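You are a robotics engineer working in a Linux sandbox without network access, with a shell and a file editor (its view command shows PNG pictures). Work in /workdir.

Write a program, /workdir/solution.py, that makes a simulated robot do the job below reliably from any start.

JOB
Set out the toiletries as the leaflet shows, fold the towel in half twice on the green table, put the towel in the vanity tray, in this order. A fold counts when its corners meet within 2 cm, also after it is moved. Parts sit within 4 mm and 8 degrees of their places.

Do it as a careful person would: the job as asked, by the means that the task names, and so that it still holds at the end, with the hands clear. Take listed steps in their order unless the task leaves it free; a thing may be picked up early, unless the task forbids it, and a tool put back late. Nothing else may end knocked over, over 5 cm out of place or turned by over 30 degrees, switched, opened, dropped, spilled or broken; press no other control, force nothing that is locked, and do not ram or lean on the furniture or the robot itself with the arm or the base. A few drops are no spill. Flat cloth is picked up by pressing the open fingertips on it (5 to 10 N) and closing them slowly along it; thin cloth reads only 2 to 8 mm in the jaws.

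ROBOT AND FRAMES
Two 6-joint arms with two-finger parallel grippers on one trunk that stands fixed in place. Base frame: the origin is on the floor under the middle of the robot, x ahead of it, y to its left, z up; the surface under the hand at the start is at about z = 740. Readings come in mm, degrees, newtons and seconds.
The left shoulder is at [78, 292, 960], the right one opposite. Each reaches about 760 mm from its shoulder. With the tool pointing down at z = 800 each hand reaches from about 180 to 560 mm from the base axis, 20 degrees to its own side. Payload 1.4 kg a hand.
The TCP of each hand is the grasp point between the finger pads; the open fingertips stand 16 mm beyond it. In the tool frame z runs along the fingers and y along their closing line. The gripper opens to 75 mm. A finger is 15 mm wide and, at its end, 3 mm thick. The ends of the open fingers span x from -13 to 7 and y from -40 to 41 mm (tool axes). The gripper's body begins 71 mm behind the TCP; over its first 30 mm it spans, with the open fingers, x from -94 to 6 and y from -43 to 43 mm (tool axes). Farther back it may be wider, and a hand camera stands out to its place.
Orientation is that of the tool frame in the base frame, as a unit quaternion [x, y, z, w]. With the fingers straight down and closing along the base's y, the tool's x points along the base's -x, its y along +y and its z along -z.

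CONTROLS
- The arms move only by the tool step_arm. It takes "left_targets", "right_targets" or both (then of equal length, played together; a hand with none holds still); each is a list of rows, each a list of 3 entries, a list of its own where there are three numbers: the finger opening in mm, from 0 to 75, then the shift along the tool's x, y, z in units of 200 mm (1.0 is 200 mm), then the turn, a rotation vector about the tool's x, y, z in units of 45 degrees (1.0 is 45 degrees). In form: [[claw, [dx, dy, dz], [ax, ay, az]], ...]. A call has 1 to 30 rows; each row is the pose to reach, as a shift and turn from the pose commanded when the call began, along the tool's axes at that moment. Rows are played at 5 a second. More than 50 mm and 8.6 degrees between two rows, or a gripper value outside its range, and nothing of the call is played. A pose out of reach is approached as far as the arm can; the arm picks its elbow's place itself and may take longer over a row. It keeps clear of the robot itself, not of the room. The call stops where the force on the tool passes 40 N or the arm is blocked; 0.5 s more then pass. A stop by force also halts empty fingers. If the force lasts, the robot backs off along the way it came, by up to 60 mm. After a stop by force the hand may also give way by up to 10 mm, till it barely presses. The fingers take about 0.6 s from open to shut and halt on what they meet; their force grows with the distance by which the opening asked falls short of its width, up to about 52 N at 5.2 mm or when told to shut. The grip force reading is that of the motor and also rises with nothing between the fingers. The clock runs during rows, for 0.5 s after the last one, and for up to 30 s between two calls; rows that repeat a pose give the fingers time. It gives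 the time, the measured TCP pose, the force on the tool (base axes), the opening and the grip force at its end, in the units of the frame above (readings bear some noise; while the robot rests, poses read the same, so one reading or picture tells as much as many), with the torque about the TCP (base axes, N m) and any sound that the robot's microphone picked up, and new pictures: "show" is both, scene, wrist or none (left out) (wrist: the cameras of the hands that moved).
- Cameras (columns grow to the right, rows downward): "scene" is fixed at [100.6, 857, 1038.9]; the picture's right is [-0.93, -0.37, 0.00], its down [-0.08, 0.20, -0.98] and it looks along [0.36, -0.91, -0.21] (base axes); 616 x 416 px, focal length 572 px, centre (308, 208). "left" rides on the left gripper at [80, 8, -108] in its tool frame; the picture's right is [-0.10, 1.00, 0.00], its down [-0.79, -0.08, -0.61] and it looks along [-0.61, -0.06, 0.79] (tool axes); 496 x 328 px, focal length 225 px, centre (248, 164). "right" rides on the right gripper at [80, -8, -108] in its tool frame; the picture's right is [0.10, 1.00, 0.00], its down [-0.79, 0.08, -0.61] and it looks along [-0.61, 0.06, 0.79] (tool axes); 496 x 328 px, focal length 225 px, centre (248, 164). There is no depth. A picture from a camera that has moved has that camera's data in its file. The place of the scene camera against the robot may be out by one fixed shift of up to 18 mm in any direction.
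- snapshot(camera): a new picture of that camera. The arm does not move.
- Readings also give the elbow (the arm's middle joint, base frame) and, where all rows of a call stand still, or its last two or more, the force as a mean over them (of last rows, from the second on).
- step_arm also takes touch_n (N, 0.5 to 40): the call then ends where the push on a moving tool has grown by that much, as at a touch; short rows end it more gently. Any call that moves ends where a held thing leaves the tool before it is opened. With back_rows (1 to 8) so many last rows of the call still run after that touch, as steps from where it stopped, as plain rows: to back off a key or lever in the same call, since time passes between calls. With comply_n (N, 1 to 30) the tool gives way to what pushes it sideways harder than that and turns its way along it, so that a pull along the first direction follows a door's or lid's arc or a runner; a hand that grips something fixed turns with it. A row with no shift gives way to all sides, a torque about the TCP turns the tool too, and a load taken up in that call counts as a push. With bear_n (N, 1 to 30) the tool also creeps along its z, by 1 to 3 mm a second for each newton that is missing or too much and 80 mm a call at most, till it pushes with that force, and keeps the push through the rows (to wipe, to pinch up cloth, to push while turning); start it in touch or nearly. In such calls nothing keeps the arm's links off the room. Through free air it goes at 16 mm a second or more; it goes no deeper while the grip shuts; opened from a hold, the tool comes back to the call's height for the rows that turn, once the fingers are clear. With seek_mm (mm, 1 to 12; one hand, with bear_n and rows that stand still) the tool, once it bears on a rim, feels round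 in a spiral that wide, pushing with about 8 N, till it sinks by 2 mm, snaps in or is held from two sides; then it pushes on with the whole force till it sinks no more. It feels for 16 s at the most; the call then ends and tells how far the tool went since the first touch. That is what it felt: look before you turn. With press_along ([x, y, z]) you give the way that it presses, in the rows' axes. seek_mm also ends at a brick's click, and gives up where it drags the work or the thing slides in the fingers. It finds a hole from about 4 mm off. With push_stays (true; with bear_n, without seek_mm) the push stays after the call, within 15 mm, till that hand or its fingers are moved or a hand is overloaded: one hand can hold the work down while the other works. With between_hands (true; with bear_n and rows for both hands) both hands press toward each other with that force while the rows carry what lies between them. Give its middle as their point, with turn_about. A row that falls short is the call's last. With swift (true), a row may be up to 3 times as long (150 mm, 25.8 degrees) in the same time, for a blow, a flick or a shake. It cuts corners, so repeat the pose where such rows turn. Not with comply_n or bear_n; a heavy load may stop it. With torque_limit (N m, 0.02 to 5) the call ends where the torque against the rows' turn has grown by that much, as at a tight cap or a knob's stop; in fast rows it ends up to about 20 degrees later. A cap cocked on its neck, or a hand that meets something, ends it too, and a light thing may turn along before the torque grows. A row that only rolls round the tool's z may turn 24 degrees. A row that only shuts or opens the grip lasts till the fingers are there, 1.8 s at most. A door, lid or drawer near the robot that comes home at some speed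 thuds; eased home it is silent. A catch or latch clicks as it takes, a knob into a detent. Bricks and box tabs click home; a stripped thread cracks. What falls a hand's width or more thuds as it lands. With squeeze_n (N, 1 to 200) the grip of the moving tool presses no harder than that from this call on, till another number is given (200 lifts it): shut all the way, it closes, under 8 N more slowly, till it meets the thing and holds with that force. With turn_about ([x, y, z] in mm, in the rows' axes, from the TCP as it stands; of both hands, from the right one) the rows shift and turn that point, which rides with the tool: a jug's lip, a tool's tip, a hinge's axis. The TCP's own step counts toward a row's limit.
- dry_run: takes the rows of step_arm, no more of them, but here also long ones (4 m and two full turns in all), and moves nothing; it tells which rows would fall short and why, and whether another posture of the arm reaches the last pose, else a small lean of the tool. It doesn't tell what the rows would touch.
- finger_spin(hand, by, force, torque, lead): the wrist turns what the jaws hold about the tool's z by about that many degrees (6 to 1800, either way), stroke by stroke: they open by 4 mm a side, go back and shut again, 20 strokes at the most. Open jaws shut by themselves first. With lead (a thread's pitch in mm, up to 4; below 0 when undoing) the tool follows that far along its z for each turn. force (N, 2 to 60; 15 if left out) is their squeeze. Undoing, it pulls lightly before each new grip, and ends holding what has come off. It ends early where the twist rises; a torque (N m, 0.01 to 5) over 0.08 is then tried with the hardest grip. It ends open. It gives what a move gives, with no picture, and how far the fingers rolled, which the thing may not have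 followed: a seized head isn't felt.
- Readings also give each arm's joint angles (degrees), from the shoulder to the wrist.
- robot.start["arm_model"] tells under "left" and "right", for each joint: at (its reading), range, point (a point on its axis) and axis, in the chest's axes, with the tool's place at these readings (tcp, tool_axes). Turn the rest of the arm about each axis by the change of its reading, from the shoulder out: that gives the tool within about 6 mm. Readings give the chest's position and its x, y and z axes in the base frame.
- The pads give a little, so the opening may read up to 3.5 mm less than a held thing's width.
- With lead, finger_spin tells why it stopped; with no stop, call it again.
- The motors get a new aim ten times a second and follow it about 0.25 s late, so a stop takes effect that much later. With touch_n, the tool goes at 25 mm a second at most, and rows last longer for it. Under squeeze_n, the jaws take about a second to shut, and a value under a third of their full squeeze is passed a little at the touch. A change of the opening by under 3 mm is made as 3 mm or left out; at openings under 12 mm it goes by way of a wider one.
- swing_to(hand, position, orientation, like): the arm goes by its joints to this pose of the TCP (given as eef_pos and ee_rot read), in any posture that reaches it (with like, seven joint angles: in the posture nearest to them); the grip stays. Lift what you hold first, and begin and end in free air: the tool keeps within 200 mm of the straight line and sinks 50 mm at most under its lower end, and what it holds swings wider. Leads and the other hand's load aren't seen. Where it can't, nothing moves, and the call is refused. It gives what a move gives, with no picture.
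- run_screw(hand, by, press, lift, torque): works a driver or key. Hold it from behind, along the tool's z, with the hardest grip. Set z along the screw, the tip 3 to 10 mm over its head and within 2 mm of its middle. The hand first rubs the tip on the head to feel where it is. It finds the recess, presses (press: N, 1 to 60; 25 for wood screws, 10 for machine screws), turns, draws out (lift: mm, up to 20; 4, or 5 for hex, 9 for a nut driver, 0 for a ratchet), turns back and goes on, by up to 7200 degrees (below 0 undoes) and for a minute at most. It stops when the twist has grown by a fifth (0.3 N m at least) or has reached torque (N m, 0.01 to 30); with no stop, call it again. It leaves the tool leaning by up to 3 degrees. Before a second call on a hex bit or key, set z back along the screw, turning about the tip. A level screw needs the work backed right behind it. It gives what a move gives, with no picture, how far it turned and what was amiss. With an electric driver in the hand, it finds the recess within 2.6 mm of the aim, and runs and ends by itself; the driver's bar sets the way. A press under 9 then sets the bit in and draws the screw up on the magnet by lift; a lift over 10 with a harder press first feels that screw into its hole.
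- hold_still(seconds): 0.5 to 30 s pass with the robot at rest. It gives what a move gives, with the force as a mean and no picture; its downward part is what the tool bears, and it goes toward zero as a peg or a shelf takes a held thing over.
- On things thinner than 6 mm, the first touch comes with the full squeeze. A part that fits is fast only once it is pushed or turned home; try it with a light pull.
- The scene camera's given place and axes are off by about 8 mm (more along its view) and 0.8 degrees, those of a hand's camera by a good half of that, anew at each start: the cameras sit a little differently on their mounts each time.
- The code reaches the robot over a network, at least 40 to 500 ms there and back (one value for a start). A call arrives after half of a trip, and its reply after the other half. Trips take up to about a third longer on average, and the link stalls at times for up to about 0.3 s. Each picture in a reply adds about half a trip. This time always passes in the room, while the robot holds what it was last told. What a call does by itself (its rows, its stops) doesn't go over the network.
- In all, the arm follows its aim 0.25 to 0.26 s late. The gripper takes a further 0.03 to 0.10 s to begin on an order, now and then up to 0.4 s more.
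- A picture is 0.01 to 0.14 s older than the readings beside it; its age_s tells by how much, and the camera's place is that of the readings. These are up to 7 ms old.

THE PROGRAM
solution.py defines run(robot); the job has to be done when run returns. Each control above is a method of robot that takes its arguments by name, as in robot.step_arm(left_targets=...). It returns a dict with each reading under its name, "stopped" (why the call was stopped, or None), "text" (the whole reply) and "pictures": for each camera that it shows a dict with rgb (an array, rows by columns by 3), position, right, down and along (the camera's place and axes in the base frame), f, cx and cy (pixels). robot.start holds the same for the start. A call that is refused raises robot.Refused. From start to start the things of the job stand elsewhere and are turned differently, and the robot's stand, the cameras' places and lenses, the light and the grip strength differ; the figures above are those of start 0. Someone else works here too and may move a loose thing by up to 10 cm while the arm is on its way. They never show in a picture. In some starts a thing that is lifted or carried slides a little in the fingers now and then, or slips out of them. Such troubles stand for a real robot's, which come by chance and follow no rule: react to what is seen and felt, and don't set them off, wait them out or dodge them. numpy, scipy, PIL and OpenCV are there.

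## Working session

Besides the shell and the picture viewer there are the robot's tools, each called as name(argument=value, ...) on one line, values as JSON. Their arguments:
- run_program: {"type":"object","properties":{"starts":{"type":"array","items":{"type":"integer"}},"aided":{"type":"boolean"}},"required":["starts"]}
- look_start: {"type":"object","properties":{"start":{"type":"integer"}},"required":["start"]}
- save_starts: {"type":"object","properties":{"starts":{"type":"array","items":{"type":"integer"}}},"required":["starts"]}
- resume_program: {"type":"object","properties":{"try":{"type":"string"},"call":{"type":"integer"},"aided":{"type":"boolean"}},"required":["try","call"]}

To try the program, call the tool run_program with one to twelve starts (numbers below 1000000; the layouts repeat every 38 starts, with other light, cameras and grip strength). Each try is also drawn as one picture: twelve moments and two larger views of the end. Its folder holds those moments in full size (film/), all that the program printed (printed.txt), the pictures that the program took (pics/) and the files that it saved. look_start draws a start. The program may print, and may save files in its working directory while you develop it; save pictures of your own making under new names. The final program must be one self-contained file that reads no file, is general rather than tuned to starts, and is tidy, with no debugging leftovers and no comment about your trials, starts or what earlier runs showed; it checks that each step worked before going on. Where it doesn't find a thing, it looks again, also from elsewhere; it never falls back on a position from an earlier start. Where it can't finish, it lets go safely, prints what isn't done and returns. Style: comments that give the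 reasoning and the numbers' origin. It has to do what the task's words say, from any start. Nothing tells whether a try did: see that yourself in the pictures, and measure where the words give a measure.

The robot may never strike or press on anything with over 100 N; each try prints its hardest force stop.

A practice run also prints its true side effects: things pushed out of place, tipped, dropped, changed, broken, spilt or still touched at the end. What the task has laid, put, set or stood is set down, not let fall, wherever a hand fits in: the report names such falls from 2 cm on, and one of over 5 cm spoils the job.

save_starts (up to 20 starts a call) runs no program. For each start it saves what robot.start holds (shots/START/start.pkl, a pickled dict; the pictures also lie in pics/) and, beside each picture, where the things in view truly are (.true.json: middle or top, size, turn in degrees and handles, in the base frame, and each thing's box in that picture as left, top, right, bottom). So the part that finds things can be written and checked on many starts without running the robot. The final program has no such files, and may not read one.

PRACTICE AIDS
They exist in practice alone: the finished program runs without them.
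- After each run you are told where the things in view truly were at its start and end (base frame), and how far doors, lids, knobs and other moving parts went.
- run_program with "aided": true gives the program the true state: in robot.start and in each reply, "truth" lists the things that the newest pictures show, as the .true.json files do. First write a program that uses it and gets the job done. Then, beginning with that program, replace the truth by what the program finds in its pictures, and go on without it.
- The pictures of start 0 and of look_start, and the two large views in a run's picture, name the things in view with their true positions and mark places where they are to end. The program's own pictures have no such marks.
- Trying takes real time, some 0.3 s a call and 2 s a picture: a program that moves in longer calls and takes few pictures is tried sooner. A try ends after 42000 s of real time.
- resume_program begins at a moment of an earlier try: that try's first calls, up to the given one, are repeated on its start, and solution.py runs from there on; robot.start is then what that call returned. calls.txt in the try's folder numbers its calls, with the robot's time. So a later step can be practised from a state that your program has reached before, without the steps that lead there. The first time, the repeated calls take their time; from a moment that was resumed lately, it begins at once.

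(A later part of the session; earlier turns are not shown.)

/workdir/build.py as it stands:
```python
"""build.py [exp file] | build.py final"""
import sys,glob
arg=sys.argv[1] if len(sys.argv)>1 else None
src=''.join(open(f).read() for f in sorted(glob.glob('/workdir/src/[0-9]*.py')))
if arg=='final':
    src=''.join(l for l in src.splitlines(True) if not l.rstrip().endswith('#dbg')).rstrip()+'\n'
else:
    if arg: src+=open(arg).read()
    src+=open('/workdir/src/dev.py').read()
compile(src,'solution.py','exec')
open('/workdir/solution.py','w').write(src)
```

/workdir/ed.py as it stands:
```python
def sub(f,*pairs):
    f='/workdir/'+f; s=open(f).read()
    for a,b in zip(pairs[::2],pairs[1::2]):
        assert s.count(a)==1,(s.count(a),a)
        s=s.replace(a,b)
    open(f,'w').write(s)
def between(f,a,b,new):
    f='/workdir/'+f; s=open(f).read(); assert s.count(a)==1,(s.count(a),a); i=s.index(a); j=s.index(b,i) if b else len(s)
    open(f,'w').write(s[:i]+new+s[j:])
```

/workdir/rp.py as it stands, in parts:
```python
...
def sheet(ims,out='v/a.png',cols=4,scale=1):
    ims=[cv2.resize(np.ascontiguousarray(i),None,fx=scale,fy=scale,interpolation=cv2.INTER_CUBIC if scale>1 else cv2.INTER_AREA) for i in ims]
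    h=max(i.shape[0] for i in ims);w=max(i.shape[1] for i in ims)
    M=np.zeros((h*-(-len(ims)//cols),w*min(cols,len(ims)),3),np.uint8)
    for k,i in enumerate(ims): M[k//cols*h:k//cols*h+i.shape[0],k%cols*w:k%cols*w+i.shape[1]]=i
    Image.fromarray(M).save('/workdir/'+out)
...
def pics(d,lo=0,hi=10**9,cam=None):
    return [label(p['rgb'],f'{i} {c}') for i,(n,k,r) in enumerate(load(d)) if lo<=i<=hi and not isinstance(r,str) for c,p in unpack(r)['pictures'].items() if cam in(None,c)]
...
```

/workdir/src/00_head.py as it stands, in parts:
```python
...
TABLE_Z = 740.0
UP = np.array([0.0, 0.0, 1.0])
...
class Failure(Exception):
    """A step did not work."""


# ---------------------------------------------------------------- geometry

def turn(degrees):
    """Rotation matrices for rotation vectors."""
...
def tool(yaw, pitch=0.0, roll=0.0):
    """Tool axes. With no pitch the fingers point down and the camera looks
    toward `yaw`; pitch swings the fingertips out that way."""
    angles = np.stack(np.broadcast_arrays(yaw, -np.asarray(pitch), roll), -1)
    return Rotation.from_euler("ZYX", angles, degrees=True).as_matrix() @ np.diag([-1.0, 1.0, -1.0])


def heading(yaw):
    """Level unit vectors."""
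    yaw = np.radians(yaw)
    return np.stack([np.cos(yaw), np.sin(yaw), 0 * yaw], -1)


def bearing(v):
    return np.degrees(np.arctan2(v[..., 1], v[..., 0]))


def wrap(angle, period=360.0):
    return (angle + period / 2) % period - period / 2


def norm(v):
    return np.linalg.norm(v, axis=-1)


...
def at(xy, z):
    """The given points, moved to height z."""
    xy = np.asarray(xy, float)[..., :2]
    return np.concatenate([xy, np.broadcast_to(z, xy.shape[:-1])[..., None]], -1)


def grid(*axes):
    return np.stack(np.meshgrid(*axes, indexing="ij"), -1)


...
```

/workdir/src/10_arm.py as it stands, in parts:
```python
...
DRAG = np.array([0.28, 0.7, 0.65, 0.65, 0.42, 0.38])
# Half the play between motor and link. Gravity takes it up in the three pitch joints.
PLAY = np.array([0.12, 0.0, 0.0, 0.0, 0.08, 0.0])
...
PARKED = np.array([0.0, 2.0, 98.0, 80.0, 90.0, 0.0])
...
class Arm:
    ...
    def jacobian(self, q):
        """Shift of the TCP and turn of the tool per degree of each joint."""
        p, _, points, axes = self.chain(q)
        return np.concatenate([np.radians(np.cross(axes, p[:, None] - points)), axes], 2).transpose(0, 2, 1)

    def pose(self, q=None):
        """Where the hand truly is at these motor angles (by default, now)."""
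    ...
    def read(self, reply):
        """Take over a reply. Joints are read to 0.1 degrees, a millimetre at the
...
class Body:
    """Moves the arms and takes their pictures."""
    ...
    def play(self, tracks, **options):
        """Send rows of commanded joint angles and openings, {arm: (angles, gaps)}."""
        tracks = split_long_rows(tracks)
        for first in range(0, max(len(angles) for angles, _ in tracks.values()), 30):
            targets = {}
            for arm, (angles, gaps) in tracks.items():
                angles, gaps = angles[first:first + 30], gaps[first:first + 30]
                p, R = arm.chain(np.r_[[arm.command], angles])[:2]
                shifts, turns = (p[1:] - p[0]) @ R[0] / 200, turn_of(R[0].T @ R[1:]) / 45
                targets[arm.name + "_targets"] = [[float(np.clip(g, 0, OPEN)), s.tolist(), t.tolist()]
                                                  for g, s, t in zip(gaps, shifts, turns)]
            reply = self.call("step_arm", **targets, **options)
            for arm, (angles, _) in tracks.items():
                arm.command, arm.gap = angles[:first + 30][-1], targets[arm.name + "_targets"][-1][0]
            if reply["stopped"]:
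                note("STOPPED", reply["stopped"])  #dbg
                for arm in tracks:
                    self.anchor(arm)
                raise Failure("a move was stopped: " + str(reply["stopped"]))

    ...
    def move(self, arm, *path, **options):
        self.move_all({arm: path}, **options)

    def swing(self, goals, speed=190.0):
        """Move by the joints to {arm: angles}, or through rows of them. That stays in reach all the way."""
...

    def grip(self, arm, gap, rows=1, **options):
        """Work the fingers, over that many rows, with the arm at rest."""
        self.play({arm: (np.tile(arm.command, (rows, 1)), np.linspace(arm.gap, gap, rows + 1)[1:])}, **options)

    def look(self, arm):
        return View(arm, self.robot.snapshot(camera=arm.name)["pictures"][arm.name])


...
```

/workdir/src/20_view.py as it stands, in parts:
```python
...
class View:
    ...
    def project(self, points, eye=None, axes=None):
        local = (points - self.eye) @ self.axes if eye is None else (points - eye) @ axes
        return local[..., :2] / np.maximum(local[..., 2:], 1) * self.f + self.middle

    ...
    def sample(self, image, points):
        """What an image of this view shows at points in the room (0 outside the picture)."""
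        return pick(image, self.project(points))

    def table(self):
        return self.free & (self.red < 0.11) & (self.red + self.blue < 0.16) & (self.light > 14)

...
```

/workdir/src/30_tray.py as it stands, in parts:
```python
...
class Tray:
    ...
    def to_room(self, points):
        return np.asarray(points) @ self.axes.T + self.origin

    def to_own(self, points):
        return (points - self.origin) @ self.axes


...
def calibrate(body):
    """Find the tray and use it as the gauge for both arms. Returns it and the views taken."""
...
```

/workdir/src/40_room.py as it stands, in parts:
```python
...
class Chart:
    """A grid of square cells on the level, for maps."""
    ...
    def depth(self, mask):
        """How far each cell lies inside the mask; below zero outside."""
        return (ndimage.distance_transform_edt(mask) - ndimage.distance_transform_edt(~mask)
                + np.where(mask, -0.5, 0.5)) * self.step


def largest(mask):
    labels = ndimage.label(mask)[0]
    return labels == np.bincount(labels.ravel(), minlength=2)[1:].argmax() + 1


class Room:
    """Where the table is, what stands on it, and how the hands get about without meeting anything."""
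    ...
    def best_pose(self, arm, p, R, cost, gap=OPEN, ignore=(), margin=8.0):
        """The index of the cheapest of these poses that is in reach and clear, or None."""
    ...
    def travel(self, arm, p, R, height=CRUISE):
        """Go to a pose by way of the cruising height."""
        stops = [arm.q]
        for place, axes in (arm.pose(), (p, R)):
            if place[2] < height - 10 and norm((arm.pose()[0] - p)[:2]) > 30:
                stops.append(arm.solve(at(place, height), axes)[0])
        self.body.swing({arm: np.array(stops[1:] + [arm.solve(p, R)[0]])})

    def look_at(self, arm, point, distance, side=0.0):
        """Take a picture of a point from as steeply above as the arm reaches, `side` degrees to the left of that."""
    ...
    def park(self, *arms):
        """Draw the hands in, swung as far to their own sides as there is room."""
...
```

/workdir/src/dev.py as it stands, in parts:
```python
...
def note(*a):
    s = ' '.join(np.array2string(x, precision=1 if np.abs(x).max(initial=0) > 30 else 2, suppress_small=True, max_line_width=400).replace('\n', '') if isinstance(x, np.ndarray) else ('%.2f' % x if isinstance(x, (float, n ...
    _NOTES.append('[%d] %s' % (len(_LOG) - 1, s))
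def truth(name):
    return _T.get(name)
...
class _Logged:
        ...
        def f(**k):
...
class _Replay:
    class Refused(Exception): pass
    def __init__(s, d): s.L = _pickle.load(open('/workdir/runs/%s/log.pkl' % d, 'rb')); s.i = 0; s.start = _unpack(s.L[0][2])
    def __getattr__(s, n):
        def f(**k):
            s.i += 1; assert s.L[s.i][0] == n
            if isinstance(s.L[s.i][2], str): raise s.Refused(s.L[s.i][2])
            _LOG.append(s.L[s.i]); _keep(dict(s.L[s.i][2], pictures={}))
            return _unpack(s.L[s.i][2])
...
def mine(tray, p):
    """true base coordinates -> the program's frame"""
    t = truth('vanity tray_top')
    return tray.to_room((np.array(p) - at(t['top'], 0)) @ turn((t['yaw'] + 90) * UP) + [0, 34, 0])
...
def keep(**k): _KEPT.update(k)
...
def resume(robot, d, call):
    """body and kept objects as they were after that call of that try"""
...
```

```bash
cd /workdir && python3 - <<'EOF'
from ed import *
sub('src/10_arm.py','# Half the play between','''# The drives' stiffness, N mm per degree.
STIFFNESS = np.array([1300.0, 1300.0, 1300.0, 250.0, 250.0, 250.0])
# Half the play between''',
'''    def grip(self, arm, gap, rows=1, **options):
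        """Work the fingers, over that many rows, with the arm at rest."""
        self.play({arm: (np.tile(arm.command, (rows, 1)), np.linspace(arm.gap, gap, rows + 1)[1:])}, **options)
''','''    def grip(self, arm, gap, rows=1, press=0.0, **options):
        """Work the fingers, over that many rows, with the arm at rest or first made to press down (N)."""
        gaps = np.r_[[arm.gap] * (2 if press else 0), np.linspace(arm.gap, gap, rows + 1)[1:]]
        command = arm.command - press * np.degrees(arm.jacobian(arm.q)[0, 2]) / STIFFNESS
        self.play({arm: (np.tile(command, (len(gaps), 1)), gaps)}, **options)
''',
'''                raise Failure("a move was stopped: " + str(reply["stopped"]))''',
'''                raise (Slipped if "left the tool" in reply["stopped"] else Failure)(reply["stopped"])''')
sub('src/00_head.py','''    """A step did not work."""
''','''    """A step did not work."""


class Slipped(Failure):
    """The hand has lost what it held."""
''')
EOF
cat > src/60_towel.py <<'EOF'
# ---------------------------------------------------------------- the towel

SIDE = 300.0
CLOTH = 5.0  # its thickness
PINCH = np.array([2.0, 0.0, 16.0])  # where the shut fingertips meet the table (tool axes)


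class Outline:
    """The towel as seen from above: what no picture shows to be bare table."""

    def __init__(self, room, views, around):
        self.views, self.chart = views, Chart(around[:2] - 420, around[:2] + 420, 2.0)
        cells = at(self.chart.cells, TABLE_Z + CLOTH)
        seen = sum(view.sample(view.free, cells) > 0.9 for view in views)
        bare = sum(view.sample(view.table(), cells) > 0.5 for view in views)
        rest = (bare <= 0.3 * seen) & (room.chart.read(room.bare, cells) > 3)
        self.mask = largest(ndimage.binary_opening(rest & (seen > 0), np.ones((13, 13))))
        self.mask = ndimage.binary_dilation(self.mask, iterations=30,
                                            mask=ndimage.binary_opening(rest & (seen > 0), iterations=1))
        self.mask = ndimage.binary_fill_holes(self.mask)
        self.unseen = cells[ndimage.binary_dilation(self.mask, iterations=2) & rest & (seen < 2)]
        self.points = cells[self.mask]
        self.middle = self.points.mean(0)
        self.cover = len(self.points) * self.chart.step ** 2 / SIDE ** 2


class Towel:
    def __init__(self, room):
        self.room, self.body, self.arm = room, room.body, room.body.left
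        hidden = (room.bare > 10) & (room.seen > 1) & (room.green <= 0.2 * room.seen)
        self.middle = at(room.chart.cells.reshape(-1, 2)[room.chart.depth(hidden).argmax()], TABLE_Z)

    def survey(self):
        if self.arm.gap:
            self.body.grip(self.arm, 0)
        views = list(filter(None, (self.room.look_at(self.arm, self.middle, 430, side) for side in (-14, 14))))
        for _ in range(3):
            outline = Outline(self.room, views, self.middle)
            if len(outline.unseen) < 30:
                break
            spot = outline.unseen[norm(outline.unseen - outline.middle).argmax()]
            views += filter(None, [self.room.look_at(self.arm, (spot + outline.middle) / 2, 430)])
        self.middle = outline.middle
        shot(self.room, outline)  #dbg
        return outline

    def hand_at(self, point, yaw, gap, freedom=45):
        """The pose that puts the fingertips at a point, as upright and as near to a yaw as the arm reaches."""
        off, pitch = grid(np.arange(-freedom, freedom + 1, 7.5), np.arange(0, 76, 4)).reshape(-1, 2).T
        R = tool(yaw + off, pitch)
        p = point - R @ PINCH
        best = self.room.best_pose(self.arm, p, R, 0.5 * pitch + np.abs(off), gap, margin=6.0)
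        if best is None:
            raise Failure("a part of the towel is out of reach")
        return p[best], R[best]

    def pinch(self, point, closing, gap=55.0, press=5.0):
        """Press the open fingertips on the cloth and shut them slowly along the bearing `closing`."""
        arm, outward = self.arm, bearing(point - self.arm.base)
        p, R = self.hand_at(at(point, TABLE_Z + 3), outward + wrap(closing + 90 - outward, 180), gap, 90)
        self.room.travel(arm, p + 90 * UP, R)
        self.body.move(arm, (p + 60 * UP, R, gap), (p, R), speed=90)
        try:
            self.body.grip(arm, 0, rows=12, press=press)
        except Slipped:
            pass
        note("pinch", point, "tips", arm.pose()[0] + arm.pose()[1] @ PINCH, "closing", closing, bearing(R[:, 1]), "pitch", np.degrees(np.arccos(-R[2, 2])), "gap", arm.opening, arm.force)  #dbg
        return arm.opening > 1

    def carry(self, points, swivel=0.0, speed=120.0):
        """Lead the fingertips through points, turning by `swivel` on the way."""
        yaws = bearing(self.arm.pose()[1][:, 1]) - 90 + np.linspace(0, swivel, len(points) + 1)[1:]
        self.body.move(self.arm, *[self.hand_at(point, yaw, 0, 90) for point, yaw in zip(points, yaws)], speed=speed)

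    def let_go(self, gap=40.0):
        self.body.grip(self.arm, gap, rows=3)
        p, R = self.arm.pose()
        self.body.move(self.arm, (at(p, TABLE_Z + 120), R))


EOF
cat >> src/dev.py <<'EOF'
def ortho(views, cells, z=745.):
    ims = []
    for v in views:
        m = v.project(at(cells, z)).astype(np.float32)
        ims.append(cv2.remap(v.rgb * v.free[..., None], m, None, cv2.INTER_LINEAR))
    ims = np.array(ims); w = (ims[..., 1:2] > 5) * ims[..., 1:2] ** 2
    return (ims * w).sum(0) / (w.sum(0) + 1e-6)
def corners_true(tray):
    t = truth('towel')
    return mine(tray, t['own_corners']) if t and truth('vanity tray_top') else np.zeros((0, 3))
_SHOTS = []
def shot(room, o):
    """picture of the work area in the tray's frame, 2 mm a pixel"""
    cells = room.tray.to_room(at(grid(np.arange(260, -300, -2.), np.arange(900, -80, -2.)), 745.))
    im = np.clip(ortho(o.views, cells) * [0.83, 1, 0.85], 0, 255).astype(np.uint8)
    cs = cv2.findContours((o.chart.read(o.mask, cells) > .5).astype(np.uint8), cv2.RETR_LIST, cv2.CHAIN_APPROX_NONE)[0]
    for c in cs: im[c[::4, 0, 1], c[::4, 0, 0]] = (0, 0, 255)
    _SHOTS.append([len(_LOG) - 1, im, room.tray])
    C = corners_true(room.tray)
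    for i, c in enumerate(C): mark(c, (255, 0, 0), '%d:%d' % (i, c[2] - 740))
    cv2.putText(im, '%d %.2f' % (len(_LOG) - 1, o.cover), (4, 14), 0, 0.5, (255, 255, 0))
    note('shot', len(o.views), 'cover', o.cover, C.round(), truth('towel') and truth('towel')['lies_open'])
    _save_shot()
def _px(p):
    o = _SHOTS[-1][2].to_own(at(p, 0.)); return (int(round((900 - o[1]) / 2)), int(round((260 - o[0]) / 2)))
def _save_shot(): cv2.imwrite('shot%04d.png' % _SHOTS[-1][0], _SHOTS[-1][1][..., ::-1])
def mark(p, colour=(255, 255, 0), text='', to=None):
    if not _SHOTS: return
    im = _SHOTS[-1][1]; cv2.circle(im, _px(p), 2, colour, -1)
    if to is not None: cv2.line(im, _px(p), _px(to), colour, 1)
    if text: cv2.putText(im, text, (_px(p)[0] + 3, _px(p)[1] - 3), 0, 0.35, colour)
    _save_shot()
def prepare(robot):
    body = Body(robot); keep(body=body)
    tray, views = calibrate(body)
    for j in (-20, -55):
        body.swing({body.left: PARKED + [j, 0, 0, 0, 0, 0]}); views.append(body.look(body.left))
    room = Room(body, tray, views); keep(tray=tray, room=room)
    room.park(body.right)
    return room
def resume_room(robot, d, call):
    body, K = resume(robot, d, call); room = K['room']; room.body = body; room.tray = K['tray']; room.things = {}
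    room.chart = Chart([-100, -850], [1300, 1250], 5.0)
    return room
EOF
cat > shots.py <<'EOF'
"""shots.py cols scale pattern... : montage of the towel shots"""
import sys,glob,cv2,numpy as np
cols,scale=int(sys.argv[1]),float(sys.argv[2]); rows=[]
for pat in sys.argv[3:]:
    pat,*rng=pat.split(':'); lo,hi=(int(rng[0]),int(rng[1])) if rng else (0,10**6)
    for d in sorted(glob.glob('/workdir/runs/'+pat)):
        ims=[cv2.resize(cv2.imread(f),None,fx=scale,fy=scale,interpolation=cv2.INTER_AREA) for f in sorted(glob.glob(d+'/shot*.png')) if lo<=int(f[-8:-4])<=hi]
        if not ims: continue
        cv2.putText(ims[0],d.split('/')[-1],(4,32),0,0.5,(255,255,255))
        ims+=[ims[0]*0]*(-len(ims)%cols)
        rows+=[np.hstack(ims[i:i+cols]) for i in range(0,len(ims),cols)]
cv2.imwrite('/workdir/v/a.png',np.vstack(rows)); print(np.vstack(rows).shape)
EOF
cat > exp/e6.py <<'EOF'
def run(robot):
    room = prepare(robot); T = Towel(room); tray = room.tray
    def ok(p): return room.chart.read(room.bare, p) > 35 and 200 < norm((p - T.arm.base)[:2]) < 600
    for a in (90, -90, 90, -90, 90):
        o = T.survey()
        d = heading(tray.yaw + a)
        g = o.points[(o.points @ d - 0.5 * np.abs(np.cross(o.points - o.middle, d)[:, 2])).argmax()] - 15 * d
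        e = g.copy()
        while ok(e + 10 * d) and norm(e - g) < 400: e = e + 10 * d
        mark(g, to=e)
        if T.pinch(g, bearing(d)):
            try: T.carry([at(g, 775), at(e, 775), at(e, 750)])
            except Slipped: pass
        T.let_go()
        T.middle = e - 150 * d
    T.survey()
EOF
python3 build.py exp/e6.py
```

```text
(no output)
```

run_program(starts=[1,6,20,22,31,34], aided=true)

```text
start 1: the program ran to its end; ended at 281 s after 129 calls; force stops 0; side effects: none; picture: runs/013_start1/film.png
truly, at the start (base frame, mm): lotion bottle middle [430.0, 69.0, 779.0], turned 90.0 degrees; mouthwash bottle middle [443.0, -75.0, 779.0], turned 164.0 degrees; bath gel bottle middle [449.0, -278.0, 779.0], turned 85.0 degrees; dental kit middle [400.0, -146.0, 785.0], turned -89.0 degrees; wrapped soap middle [544.0, -404.0, 750.0], turned -158.0 degrees; towel middle [536.0, 372.0, 762.0], its own corners [[544.0, 408.0, 743.0], [600.0, 292.0, 743.0], [539.0, 264.0, 770.0], [454.0, 470.0, 743.0]], 30% lying open; green table top [730.0, 170.0, 740.0], turned -90.0 degrees; vanity tray top [620.0, -91.0, 746.0], turned -90.0 degrees; vanity tray middle [620.0, -125.0, 752.0], turned -90.0 degrees
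truly, at the end (base frame, mm): lotion bottle middle [430.0, 69.0, 779.0], turned 90.0 degrees; mouthwash bottle middle [443.0, -75.0, 779.0], turned 164.0 degrees; bath gel bottle middle [449.0, -278.0, 779.0], turned 85.0 degrees; dental kit middle [400.0, -146.0, 785.0], turned -89.0 degrees; wrapped soap middle [544.0, -404.0, 750.0], turned -158.0 degrees; towel middle [574.0, 404.0, 748.0], its own corners [[639.0, 440.0, 743.0], [626.0, 220.0, 743.0], [432.0, 301.0, 743.0], [605.0, 630.0, 743.0]], 64% lying open; green table top [730.0, 170.0, 740.0], turned -90.0 degrees; vanity tray top [620.0, -91.0, 746.0], turned -90.0 degrees

start 6: the program ran to its end; ended at 171 s after 86 calls; force stops 0; side effects: van towel on the floor; picture: runs/013_start6/film.png
truly, at the start (base frame, mm): lotion bottle middle [419.0, 54.0, 779.0], turned 118.0 degrees; mouthwash bottle middle [395.0, -52.0, 779.0], turned 39.0 degrees; bath gel bottle middle [389.0, -157.0, 779.0], turned 139.0 degrees; dental kit middle [361.0, -311.0, 785.0], turned 155.0 degrees; wrapped soap middle [481.0, -402.0, 750.0], turned -109.0 degrees; towel middle [566.0, 309.0, 762.0], its own corners [[571.0, 336.0, 743.0], [628.0, 226.0, 743.0], [555.0, 202.0, 773.0], [486.0, 399.0, 743.0]], 28% lying open; green table top [680.0, 120.0, 740.0], turned -90.0 degrees; vanity tray top [570.0, -141.0, 746.0], turned -90.0 degrees; vanity tray middle [570.0, -175.0, 752.0], turned -90.0 degrees
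truly, at the end (base frame, mm): lotion bottle middle [417.0, -72.0, 755.0], turned -180.0 degrees; mouthwash bottle middle [381.0, -119.0, 779.0], turned 36.0 degrees; bath gel bottle middle [389.0, -157.0, 779.0], turned 139.0 degrees; dental kit middle [361.0, -311.0, 785.0], turned 155.0 degrees; wrapped soap middle [481.0, -402.0, 750.0], turned -109.0 degrees; towel middle [267.0, 127.0, 27.0], its own corners [[110.0, 104.0, 83.0], [439.0, 145.0, 13.0], [315.0, 168.0, 3.0], [246.0, 237.0, 7.0]], 29% lying open; green table top [680.0, 120.0, 740.0], turned -90.0 degrees; vanity tray top [570.0, -141.0, 746.0], turned -90.0 degrees; vanity tray middle [570.0, -175.0, 752.0], turned -90.0 degrees
solution.py:850: RuntimeWarning: Mean of empty slice.
  self.middle = self.points.mean(0)
  ret = um.true_divide(
^^^
  File "solution.py", line 914, in run
    g = o.points[(o.points @ d - 0.5 * np.abs(np.cross(o.points - o.middle, d)[:, 2])).argmax()] - 15 * d
                 ~~~~~~~~~~~~~~~~~~~~~~~~~~~~~~~~~~~~~~~~~~~~~~~~~~~~~~~~~~~~~~~~~~~~~~~~~~~~^^
ValueError: attempt to get argmax of an empty sequence

start 20: the program ran to its end; ended at 267 s after 129 calls; force stops 0; side effects: none; picture: runs/013_start20/film.png
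truly, at the start (base frame, mm): lotion bottle middle [345.0, -52.0, 779.0], turned -56.0 degrees; mouthwash bottle middle [310.0, -337.0, 779.0], turned -49.0 degrees; bath gel bottle middle [333.0, -175.0, 779.0], turned 53.0 degrees; dental kit middle [319.0, -260.0, 785.0], turned 114.0 degrees; wrapped soap middle [366.0, -526.0, 750.0], turned -54.0 degrees; towel middle [447.0, 196.0, 763.0], its own corners [[444.0, 230.0, 743.0], [530.0, 156.0, 743.0], [480.0, 97.0, 760.0], [348.0, 262.0, 743.0]], 28% lying open; green table top [630.0, 20.0, 740.0], turned -90.0 degrees; vanity tray top [520.0, -241.0, 746.0], turned -90.0 degrees; vanity tray middle [520.0, -275.0, 752.0], turned -90.0 degrees
truly, at the end (base frame, mm): lotion bottle middle [345.0, -52.0, 779.0], turned -56.0 degrees; mouthwash bottle middle [310.0, -337.0, 779.0], turned -49.0 degrees; bath gel bottle middle [333.0, -175.0, 779.0], turned 53.0 degrees; dental kit middle [319.0, -260.0, 785.0], turned 114.0 degrees; wrapped soap middle [366.0, -526.0, 750.0], turned -54.0 degrees; towel middle [457.0, 425.0, 744.0], its own corners [[470.0, 663.0, 763.0], [665.0, 335.0, 743.0], [438.0, 183.0, 743.0], [341.0, 489.0, 743.0]], 93% lying open; green table top [630.0, 20.0, 740.0], turned -90.0 degrees; vanity tray top [520.0, -241.0, 746.0], turned -90.0 degrees; vanity tray middle [520.0, -275.0, 752.0], turned -90.0 degrees

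start 22: the program ran to its end; ended at 248 s after 122 calls; force stops 0; side effects: van towel on the floor; picture: runs/013_start22/film.png
truly, at the start (base frame, mm): lotion bottle middle [378.0, -177.0, 779.0], turned 95.0 degrees; mouthwash bottle middle [452.0, 44.0, 779.0], turned 46.0 degrees; bath gel bottle middle [420.0, -435.0, 779.0], turned -170.0 degrees; dental kit middle [345.0, 7.0, 785.0], turned 165.0 degrees; wrapped soap middle [372.0, -329.0, 750.0], turned -96.0 degrees; towel middle [472.0, 293.0, 761.0], its own corners [[464.0, 331.0, 743.0], [558.0, 251.0, 744.0], [507.0, 189.0, 768.0], [365.0, 355.0, 743.0]], 29% lying open; green table top [680.0, 120.0, 740.0], turned -90.0 degrees; vanity tray top [570.0, -141.0, 746.0], turned -90.0 degrees; vanity tray middle [570.0, -175.0, 752.0], turned -90.0 degrees
truly, at the end (base frame, mm): lotion bottle middle [419.0, 221.0, 755.0], turned 85.0 degrees; mouthwash bottle middle [476.0, 17.0, 755.0], turned 1.0 degrees; bath gel bottle middle [420.0, -435.0, 779.0], turned -170.0 degrees; dental kit middle [355.0, 51.0, 751.0], turned 170.0 degrees; wrapped soap middle [372.0, -329.0, 750.0], turned -96.0 degrees; green table top [680.0, 120.0, 740.0], turned -90.0 degrees; vanity tray top [570.0, -141.0, 746.0], turned -90.0 degrees; vanity tray middle [570.0, -175.0, 752.0], turned -90.0 degrees

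start 31: the program ran to its end; ended at 248 s after 131 calls; force stops 0; side effects: none; picture: runs/013_start31/film.png
truly, at the start (base frame, mm): lotion bottle middle [517.0, 27.0, 779.0], turned -21.0 degrees; mouthwash bottle middle [542.0, -401.0, 779.0], turned 62.0 degrees; bath gel bottle middle [430.0, 26.0, 779.0], turned -117.0 degrees; dental kit middle [383.0, -159.0, 785.0], turned 17.0 degrees; wrapped soap middle [356.0, -293.0, 750.0], turned 91.0 degrees; towel middle [517.0, 338.0, 760.0], its own corners [[536.0, 377.0, 743.0], [560.0, 254.0, 744.0], [473.0, 218.0, 743.0], [468.0, 454.0, 743.0]], 32% lying open; green table top [680.0, 120.0, 740.0], turned -90.0 degrees; vanity tray top [570.0, -141.0, 746.0], turned -90.0 degrees; vanity tray middle [570.0, -175.0, 752.0], turned -90.0 degrees
truly, at the end (base frame, mm): lotion bottle middle [524.0, -29.0, 781.0], turned -22.0 degrees; mouthwash bottle middle [542.0, -401.0, 779.0], turned 62.0 degrees; bath gel bottle middle [430.0, 26.0, 779.0], turned -117.0 degrees; dental kit middle [383.0, -159.0, 785.0], turned 17.0 degrees; wrapped soap middle [356.0, -293.0, 750.0], turned 91.0 degrees; towel middle [548.0, 456.0, 746.0], its own corners [[639.0, 462.0, 743.0], [604.0, 287.0, 750.0], [359.0, 360.0, 743.0], [561.0, 696.0, 743.0]], 78% lying open; green table top [680.0, 120.0, 740.0], turned -90.0 degrees; vanity tray top [570.0, -146.0, 746.0], turned -90.0 degrees; vanity tray middle [570.0, -180.0, 752.0], turned -90.0 degrees

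start 34: the program ran to its end; ended at 81 s after 48 calls; force stops 0; side effects: none; picture: runs/013_start34/film.png
truly, at the start (base frame, mm): lotion bottle middle [498.0, 31.0, 779.0], turned -170.0 degrees; mouthwash bottle middle [346.0, 171.0, 779.0], turned -61.0 degrees; bath gel bottle middle [416.0, 131.0, 779.0], turned 146.0 degrees; dental kit middle [448.0, 84.0, 785.0], turned 20.0 degrees; wrapped soap middle [630.0, -22.0, 750.0], turned -7.0 degrees; towel middle [227.0, 544.0, 760.0], its own corners [[207.0, 569.0, 743.0], [317.0, 527.0, 743.0], [287.0, 434.0, 745.0], [108.0, 564.0, 743.0]], 31% lying open; green table top [431.0, 530.0, 740.0], turned -45.0 degrees; vanity tray top [538.0, 268.0, 746.0], turned -45.0 degrees; vanity tray middle [562.0, 244.0, 752.0], turned -45.0 degrees; leaflet middle [693.0, 540.0, 873.0], turned -50.0 degrees
truly, at the end (base frame, mm): lotion bottle middle [498.0, 31.0, 779.0], turned -170.0 degrees; mouthwash bottle middle [346.0, 171.0, 779.0], turned -61.0 degrees; bath gel bottle middle [416.0, 131.0, 779.0], turned 146.0 degrees; dental kit middle [448.0, 84.0, 785.0], turned 20.0 degrees; wrapped soap middle [630.0, -22.0, 750.0], turned -7.0 degrees; towel middle [227.0, 544.0, 760.0], its own corners [[207.0, 569.0, 743.0], [317.0, 527.0, 743.0], [287.0, 434.0, 745.0], [108.0, 564.0, 743.0]], 31% lying open; green table top [431.0, 530.0, 740.0], turned -45.0 degrees
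ap(closing + 90 - outward, 180), gap, 90)
           ~~~~~~~~~~~~^^^^^^^^^^^^^^^^^^^^^^^^^^^^^^^^^^^^^^^^^^^^^^^^^^^^^^^^^^^^^^^^^^^^^^^^^^^^^^
  File "solution.py", line 881, in hand_at
    raise Failure("a part of the towel is out of reach")
<run_path>.Failure: a part of the towel is out of reach
```

```bash
cd /workdir; for s in 1 20 31; do grep -h "pinch\|real\|STOP\|unreach" runs/013_start$s/notes.txt | cut -c1-150; done; python3 shots.py 6 0.68 '013_*'
```

```text
[51] pinch [517. 489. 745.] tips [517.5 486.7 747.7] closing 90.05 90.05 pitch 4.00 gap 5.10 [ 1.4 -0.5 11.2]
[53] unreached rows left 3 6 [512.4 690.5 860. ]
[62] unreached rows left 1 7 [562.7 394.  759.1]
[64] pinch [563. 394. 745.] tips [561.5 399.8 744. ] closing -89.95 90.05 pitch 8.00 gap 6.20 [5.  1.7 9.7]
[66] unreached rows left 1 6 [559.5  63.5 860. ]
[79] unreached rows left 1 8 [527.1 429.  759. ]
[81] pinch [525.1 429.  745. ] tips [525.4 421.7 743. ] closing 90.05 90.05 pitch 0.00 gap 4.60 [-6.8 -2.9  7.1]
[83] unreached rows left 3 6 [519.  677.7 860. ]
[96] unreached rows left 2 7 [543. 316. 759.]
[98] pinch [541. 316. 745.] tips [540.4 323.4 743.3] closing -89.95 90.05 pitch 0.00 gap 7.50 [4.6 1.1 9. ]
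[100] unreached rows left 4 6 [537.8  66.5 860. ]
[113] unreached rows left 6 10 [573.8 451.  759.1]
[115] pinch [575.1 451.  745. ] tips [573.7 446.7 741.9] closing 90.05 90.05 pitch 12.00 gap 4.20 [5.2 0.3 9.3]
[117] unreached rows left 3 6 [571.7 600.8 860. ]
[129] real 495.24 cpu 6.16
[50] pinch [433.9 287.  745. ] tips [431.7 283.9 742.4] closing 89.78 89.78 pitch 0.00 gap 4.60 [0.3 0.1 6.9]
[63] STOPPED stopped in row 13 (left hand): the held thing left the tool; the commanded pose is now the measured one
[64] pinch [400.7 332.  745. ] tips [398.9 340.5 742. ] closing -90.22 89.78 pitch 0.00 gap 4.60 [ 0.2 -0.1  1.8]
[66] unreached rows left 3 6 [400.2 -65.7 860. ]
[81] pinch [445.7 373.  745. ] tips [442.2 366.6 740.6] closing 89.78 89.78 pitch 0.00 gap 3.30 [-2.1 -1.3  7.3]
[98] pinch [412.2 192.  745. ] tips [410.3 198.8 740.5] closing -90.22 89.78 pitch 0.00 gap 4.60 [0.4 1.  7.3]
[100] unreached rows left 2 6 [409.6 -87.3 860. ]
[115] pinch [451.6 349.  745. ] tips [448.5 343.6 740.4] closing 89.78 89.78 pitch 0.00 gap 3.30 [-1.3 -0.4  8.8]
[129] real 458.65 cpu 5.66
[51] pinch [480. 488. 745.] tips [479.2 483.3 743.1] closing 90.04 90.04 pitch 0.00 gap 4.40 [ 2.7 -0.3  8.1]
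[68] pinch [509.9 385.  745. ] tips [509.6 393.1 742.8] closing -89.96 90.04 pitch 0.00 gap 7.50 [3.4 1.1 7.9]
[70] unreached rows left 2 6 [505.9  21.  860. ]
[85] pinch [504.1 412.  745. ] tips [501.  408.5 740.8] closing 90.04 90.04 pitch 0.00 gap 4.00 [-5.6 -2.6  6.5]
[87] unreached rows left 2 6 [498.1 702.3 860. ]
[102] pinch [524. 313. 745.] tips [522.7 320.2 743.1] closing -89.96 90.04 pitch 0.00 gap 4.60 [0.8 0.5 7.7]
[104] unreached rows left 1 6 [520.1  18.7 860. ]
[115] unreached rows left 3 8 [537.  404.  759.1]
[117] pinch [536.1 404.  745. ] tips [535.3 399.  740.8] closing 90.04 90.04 pitch 4.00 gap 4.00 [-2.2 -1.9  6.4]
[119] unreached rows left 3 5 [530.1 662.8 860. ]
[131] real 420.96 cpu 6.19
(1140, 1998, 3)
```

View /workdir/v/a.png

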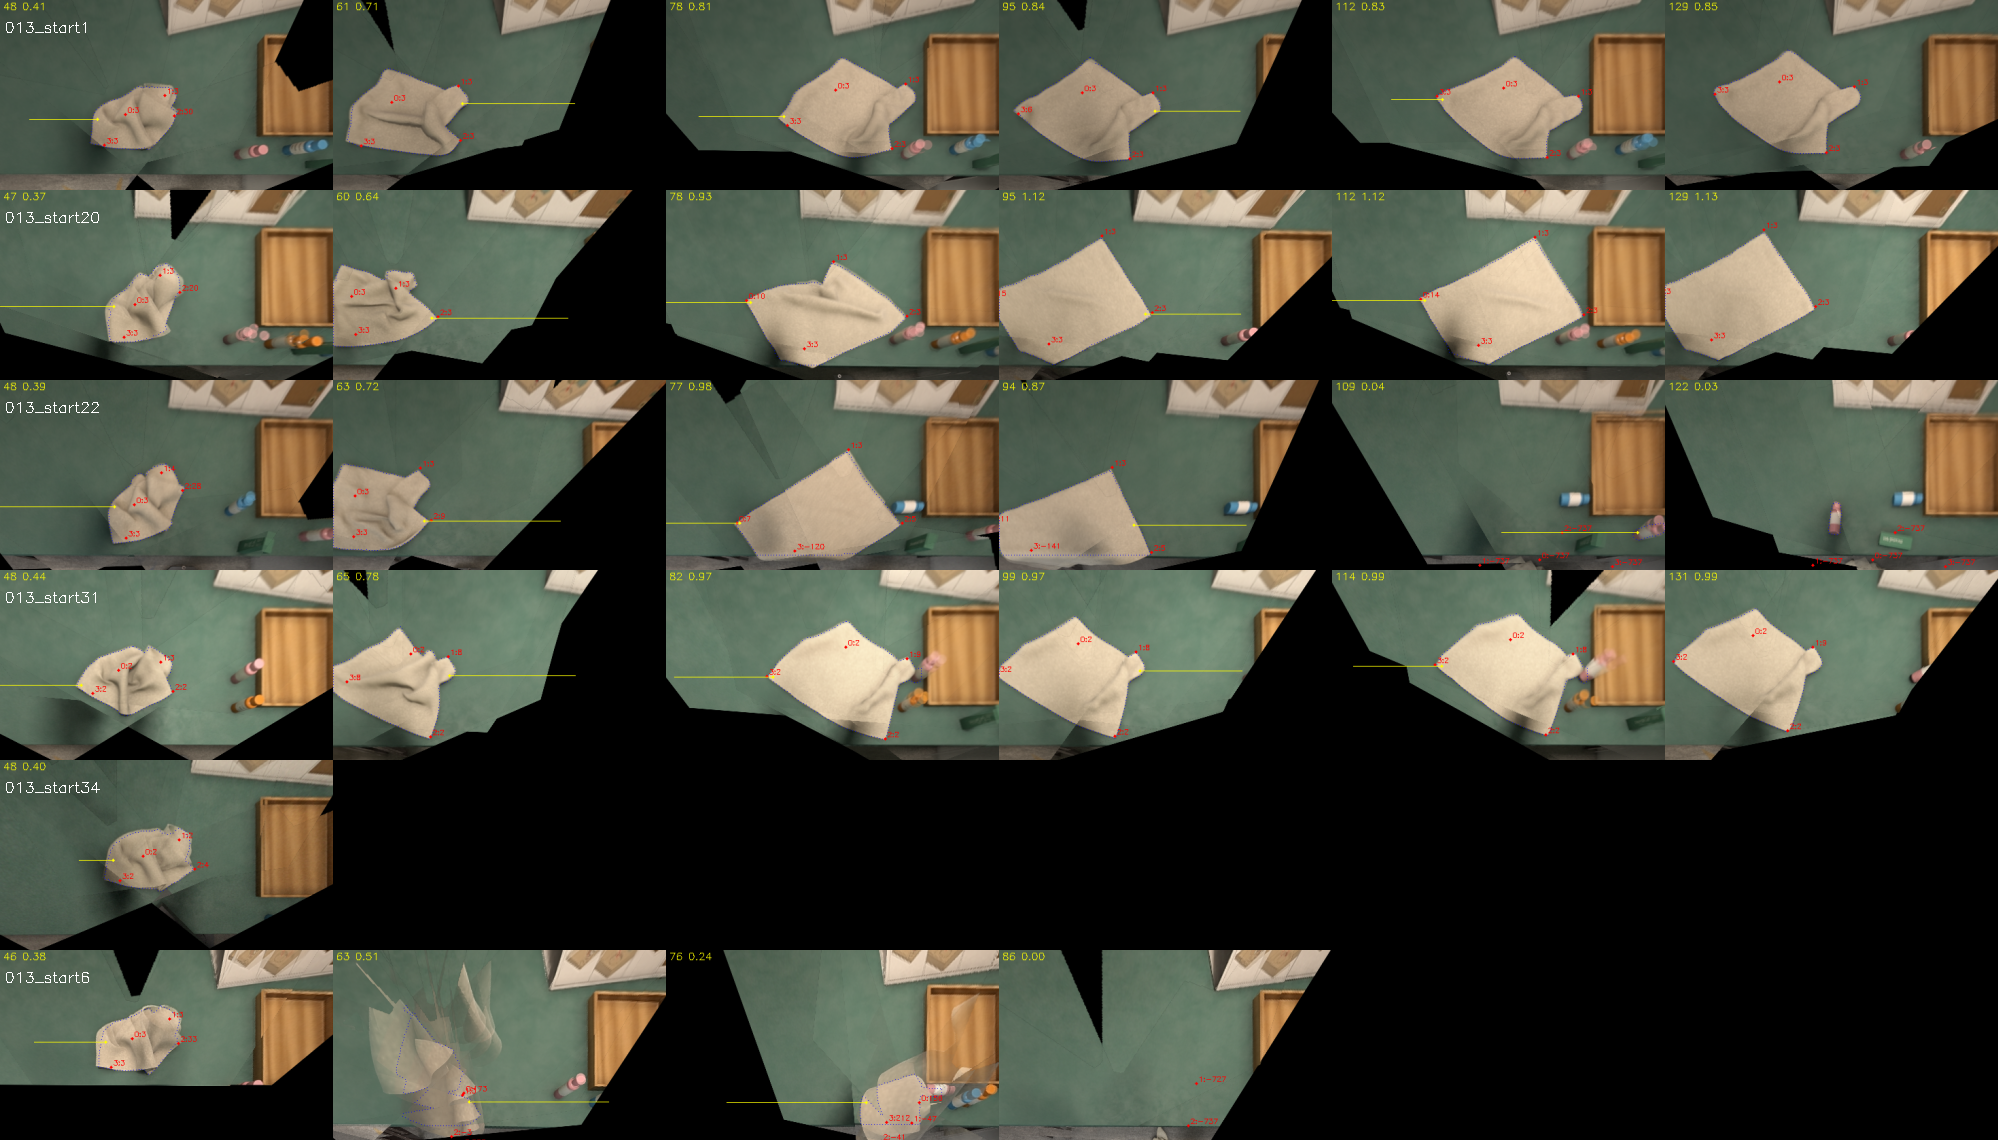

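```bash
cd /workdir && grep -v "cal view\|adjust" runs/013_start6/notes.txt | cut -c1-170 | head -12; sed -n 46,58p runs/013_start6/calls.txt; python3 -c "
from rp import *
import glob
ims=pics('013_start6',47,64)[:3]
fs=sorted(glob.glob('runs/013_start6/film/*')); print(fs)
ims+=[np.array(Image.open(f).convert('RGB')) for f in fs[4:7]]
sheet(ims,cols=3,scale=1)
"
```

```text
[46] shot 2 cover 0.38 [[573. 338. 743.] [631. 228. 743.] [558. 204. 773.] [488. 401. 743.]] 0.28
[47] unreached rows left 4 9 [561.8 417.  759.1]
[49] pinch [562. 417. 745.] tips [564.  409.8 743.4] closing 90.19 90.19 pitch 8.00 gap 6.30 [-2.  -0.7  8.3]
[51] unreached rows left 6 6 [556.8 627.2 860. ]
[63] shot 5 cover 0.51 [[412. 343. 913.] [406. 346. 743.] [284. 377. 737.] [254. 345. 992.]] 0.14
[66] pinch [385.8 326.  745. ] tips [384.3 324.3 752.2] closing -89.81 90.19 pitch 0.00 gap 13.30 [-1.4  0.9 13.6]
[68] unreached rows left 3 5 [380.3 -79.2 860. ]
[76] shot 3 cover 0.24 [[387. -16. 896.] [324.   4. 693.] [271.  94. 699.] [328.  79. 952.]] 0.14
[79] pinch [384.7 139.  745. ] tips [382.5 140.4 738.9] closing 90.19 90.19 pitch 0.00 gap 0.00 [ 1.7 -1.2  6.2]
[86] shot 2 cover 0.00 [[113. 105.  83.] [442. 147.  13.] [318. 169.   3.] [249. 238.   7.]] 0.29
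[86] Traceback (most recent call last):
  File "solution.py", line 956, in run
46 81.0 s snapshot
47 83.8 s step_arm
48 86.3 s step_arm
49 100.2 s step_arm
50 103.7 s step_arm
51 105.2 s step_arm
52 107.5 s step_arm
53 109.1 s step_arm
54 112.2 s step_arm
55 112.3 s snapshot
56 115.5 s step_arm
57 115.6 s snapshot
58 118.1 s step_arm
['runs/013_start6/film/00_0s.png', 'runs/013_start6/film/01_11s.png', 'runs/013_start6/film/02_28s.png', 'runs/013_start6/film/03_41s.png', 'runs/013_start6/film/04_57s.png', 'runs/013_start6/film/05_71s.png', 'runs/013_start6/film/06_84s.png', 'runs/013_start6/film/07_107s.png', 'runs/013_start6/film/08_122s.png', 'runs/013_start6/film/09_138s.png', 'runs/013_start6/film/10_155s.png', 'runs/013_start6/film/11_171s.png']
```

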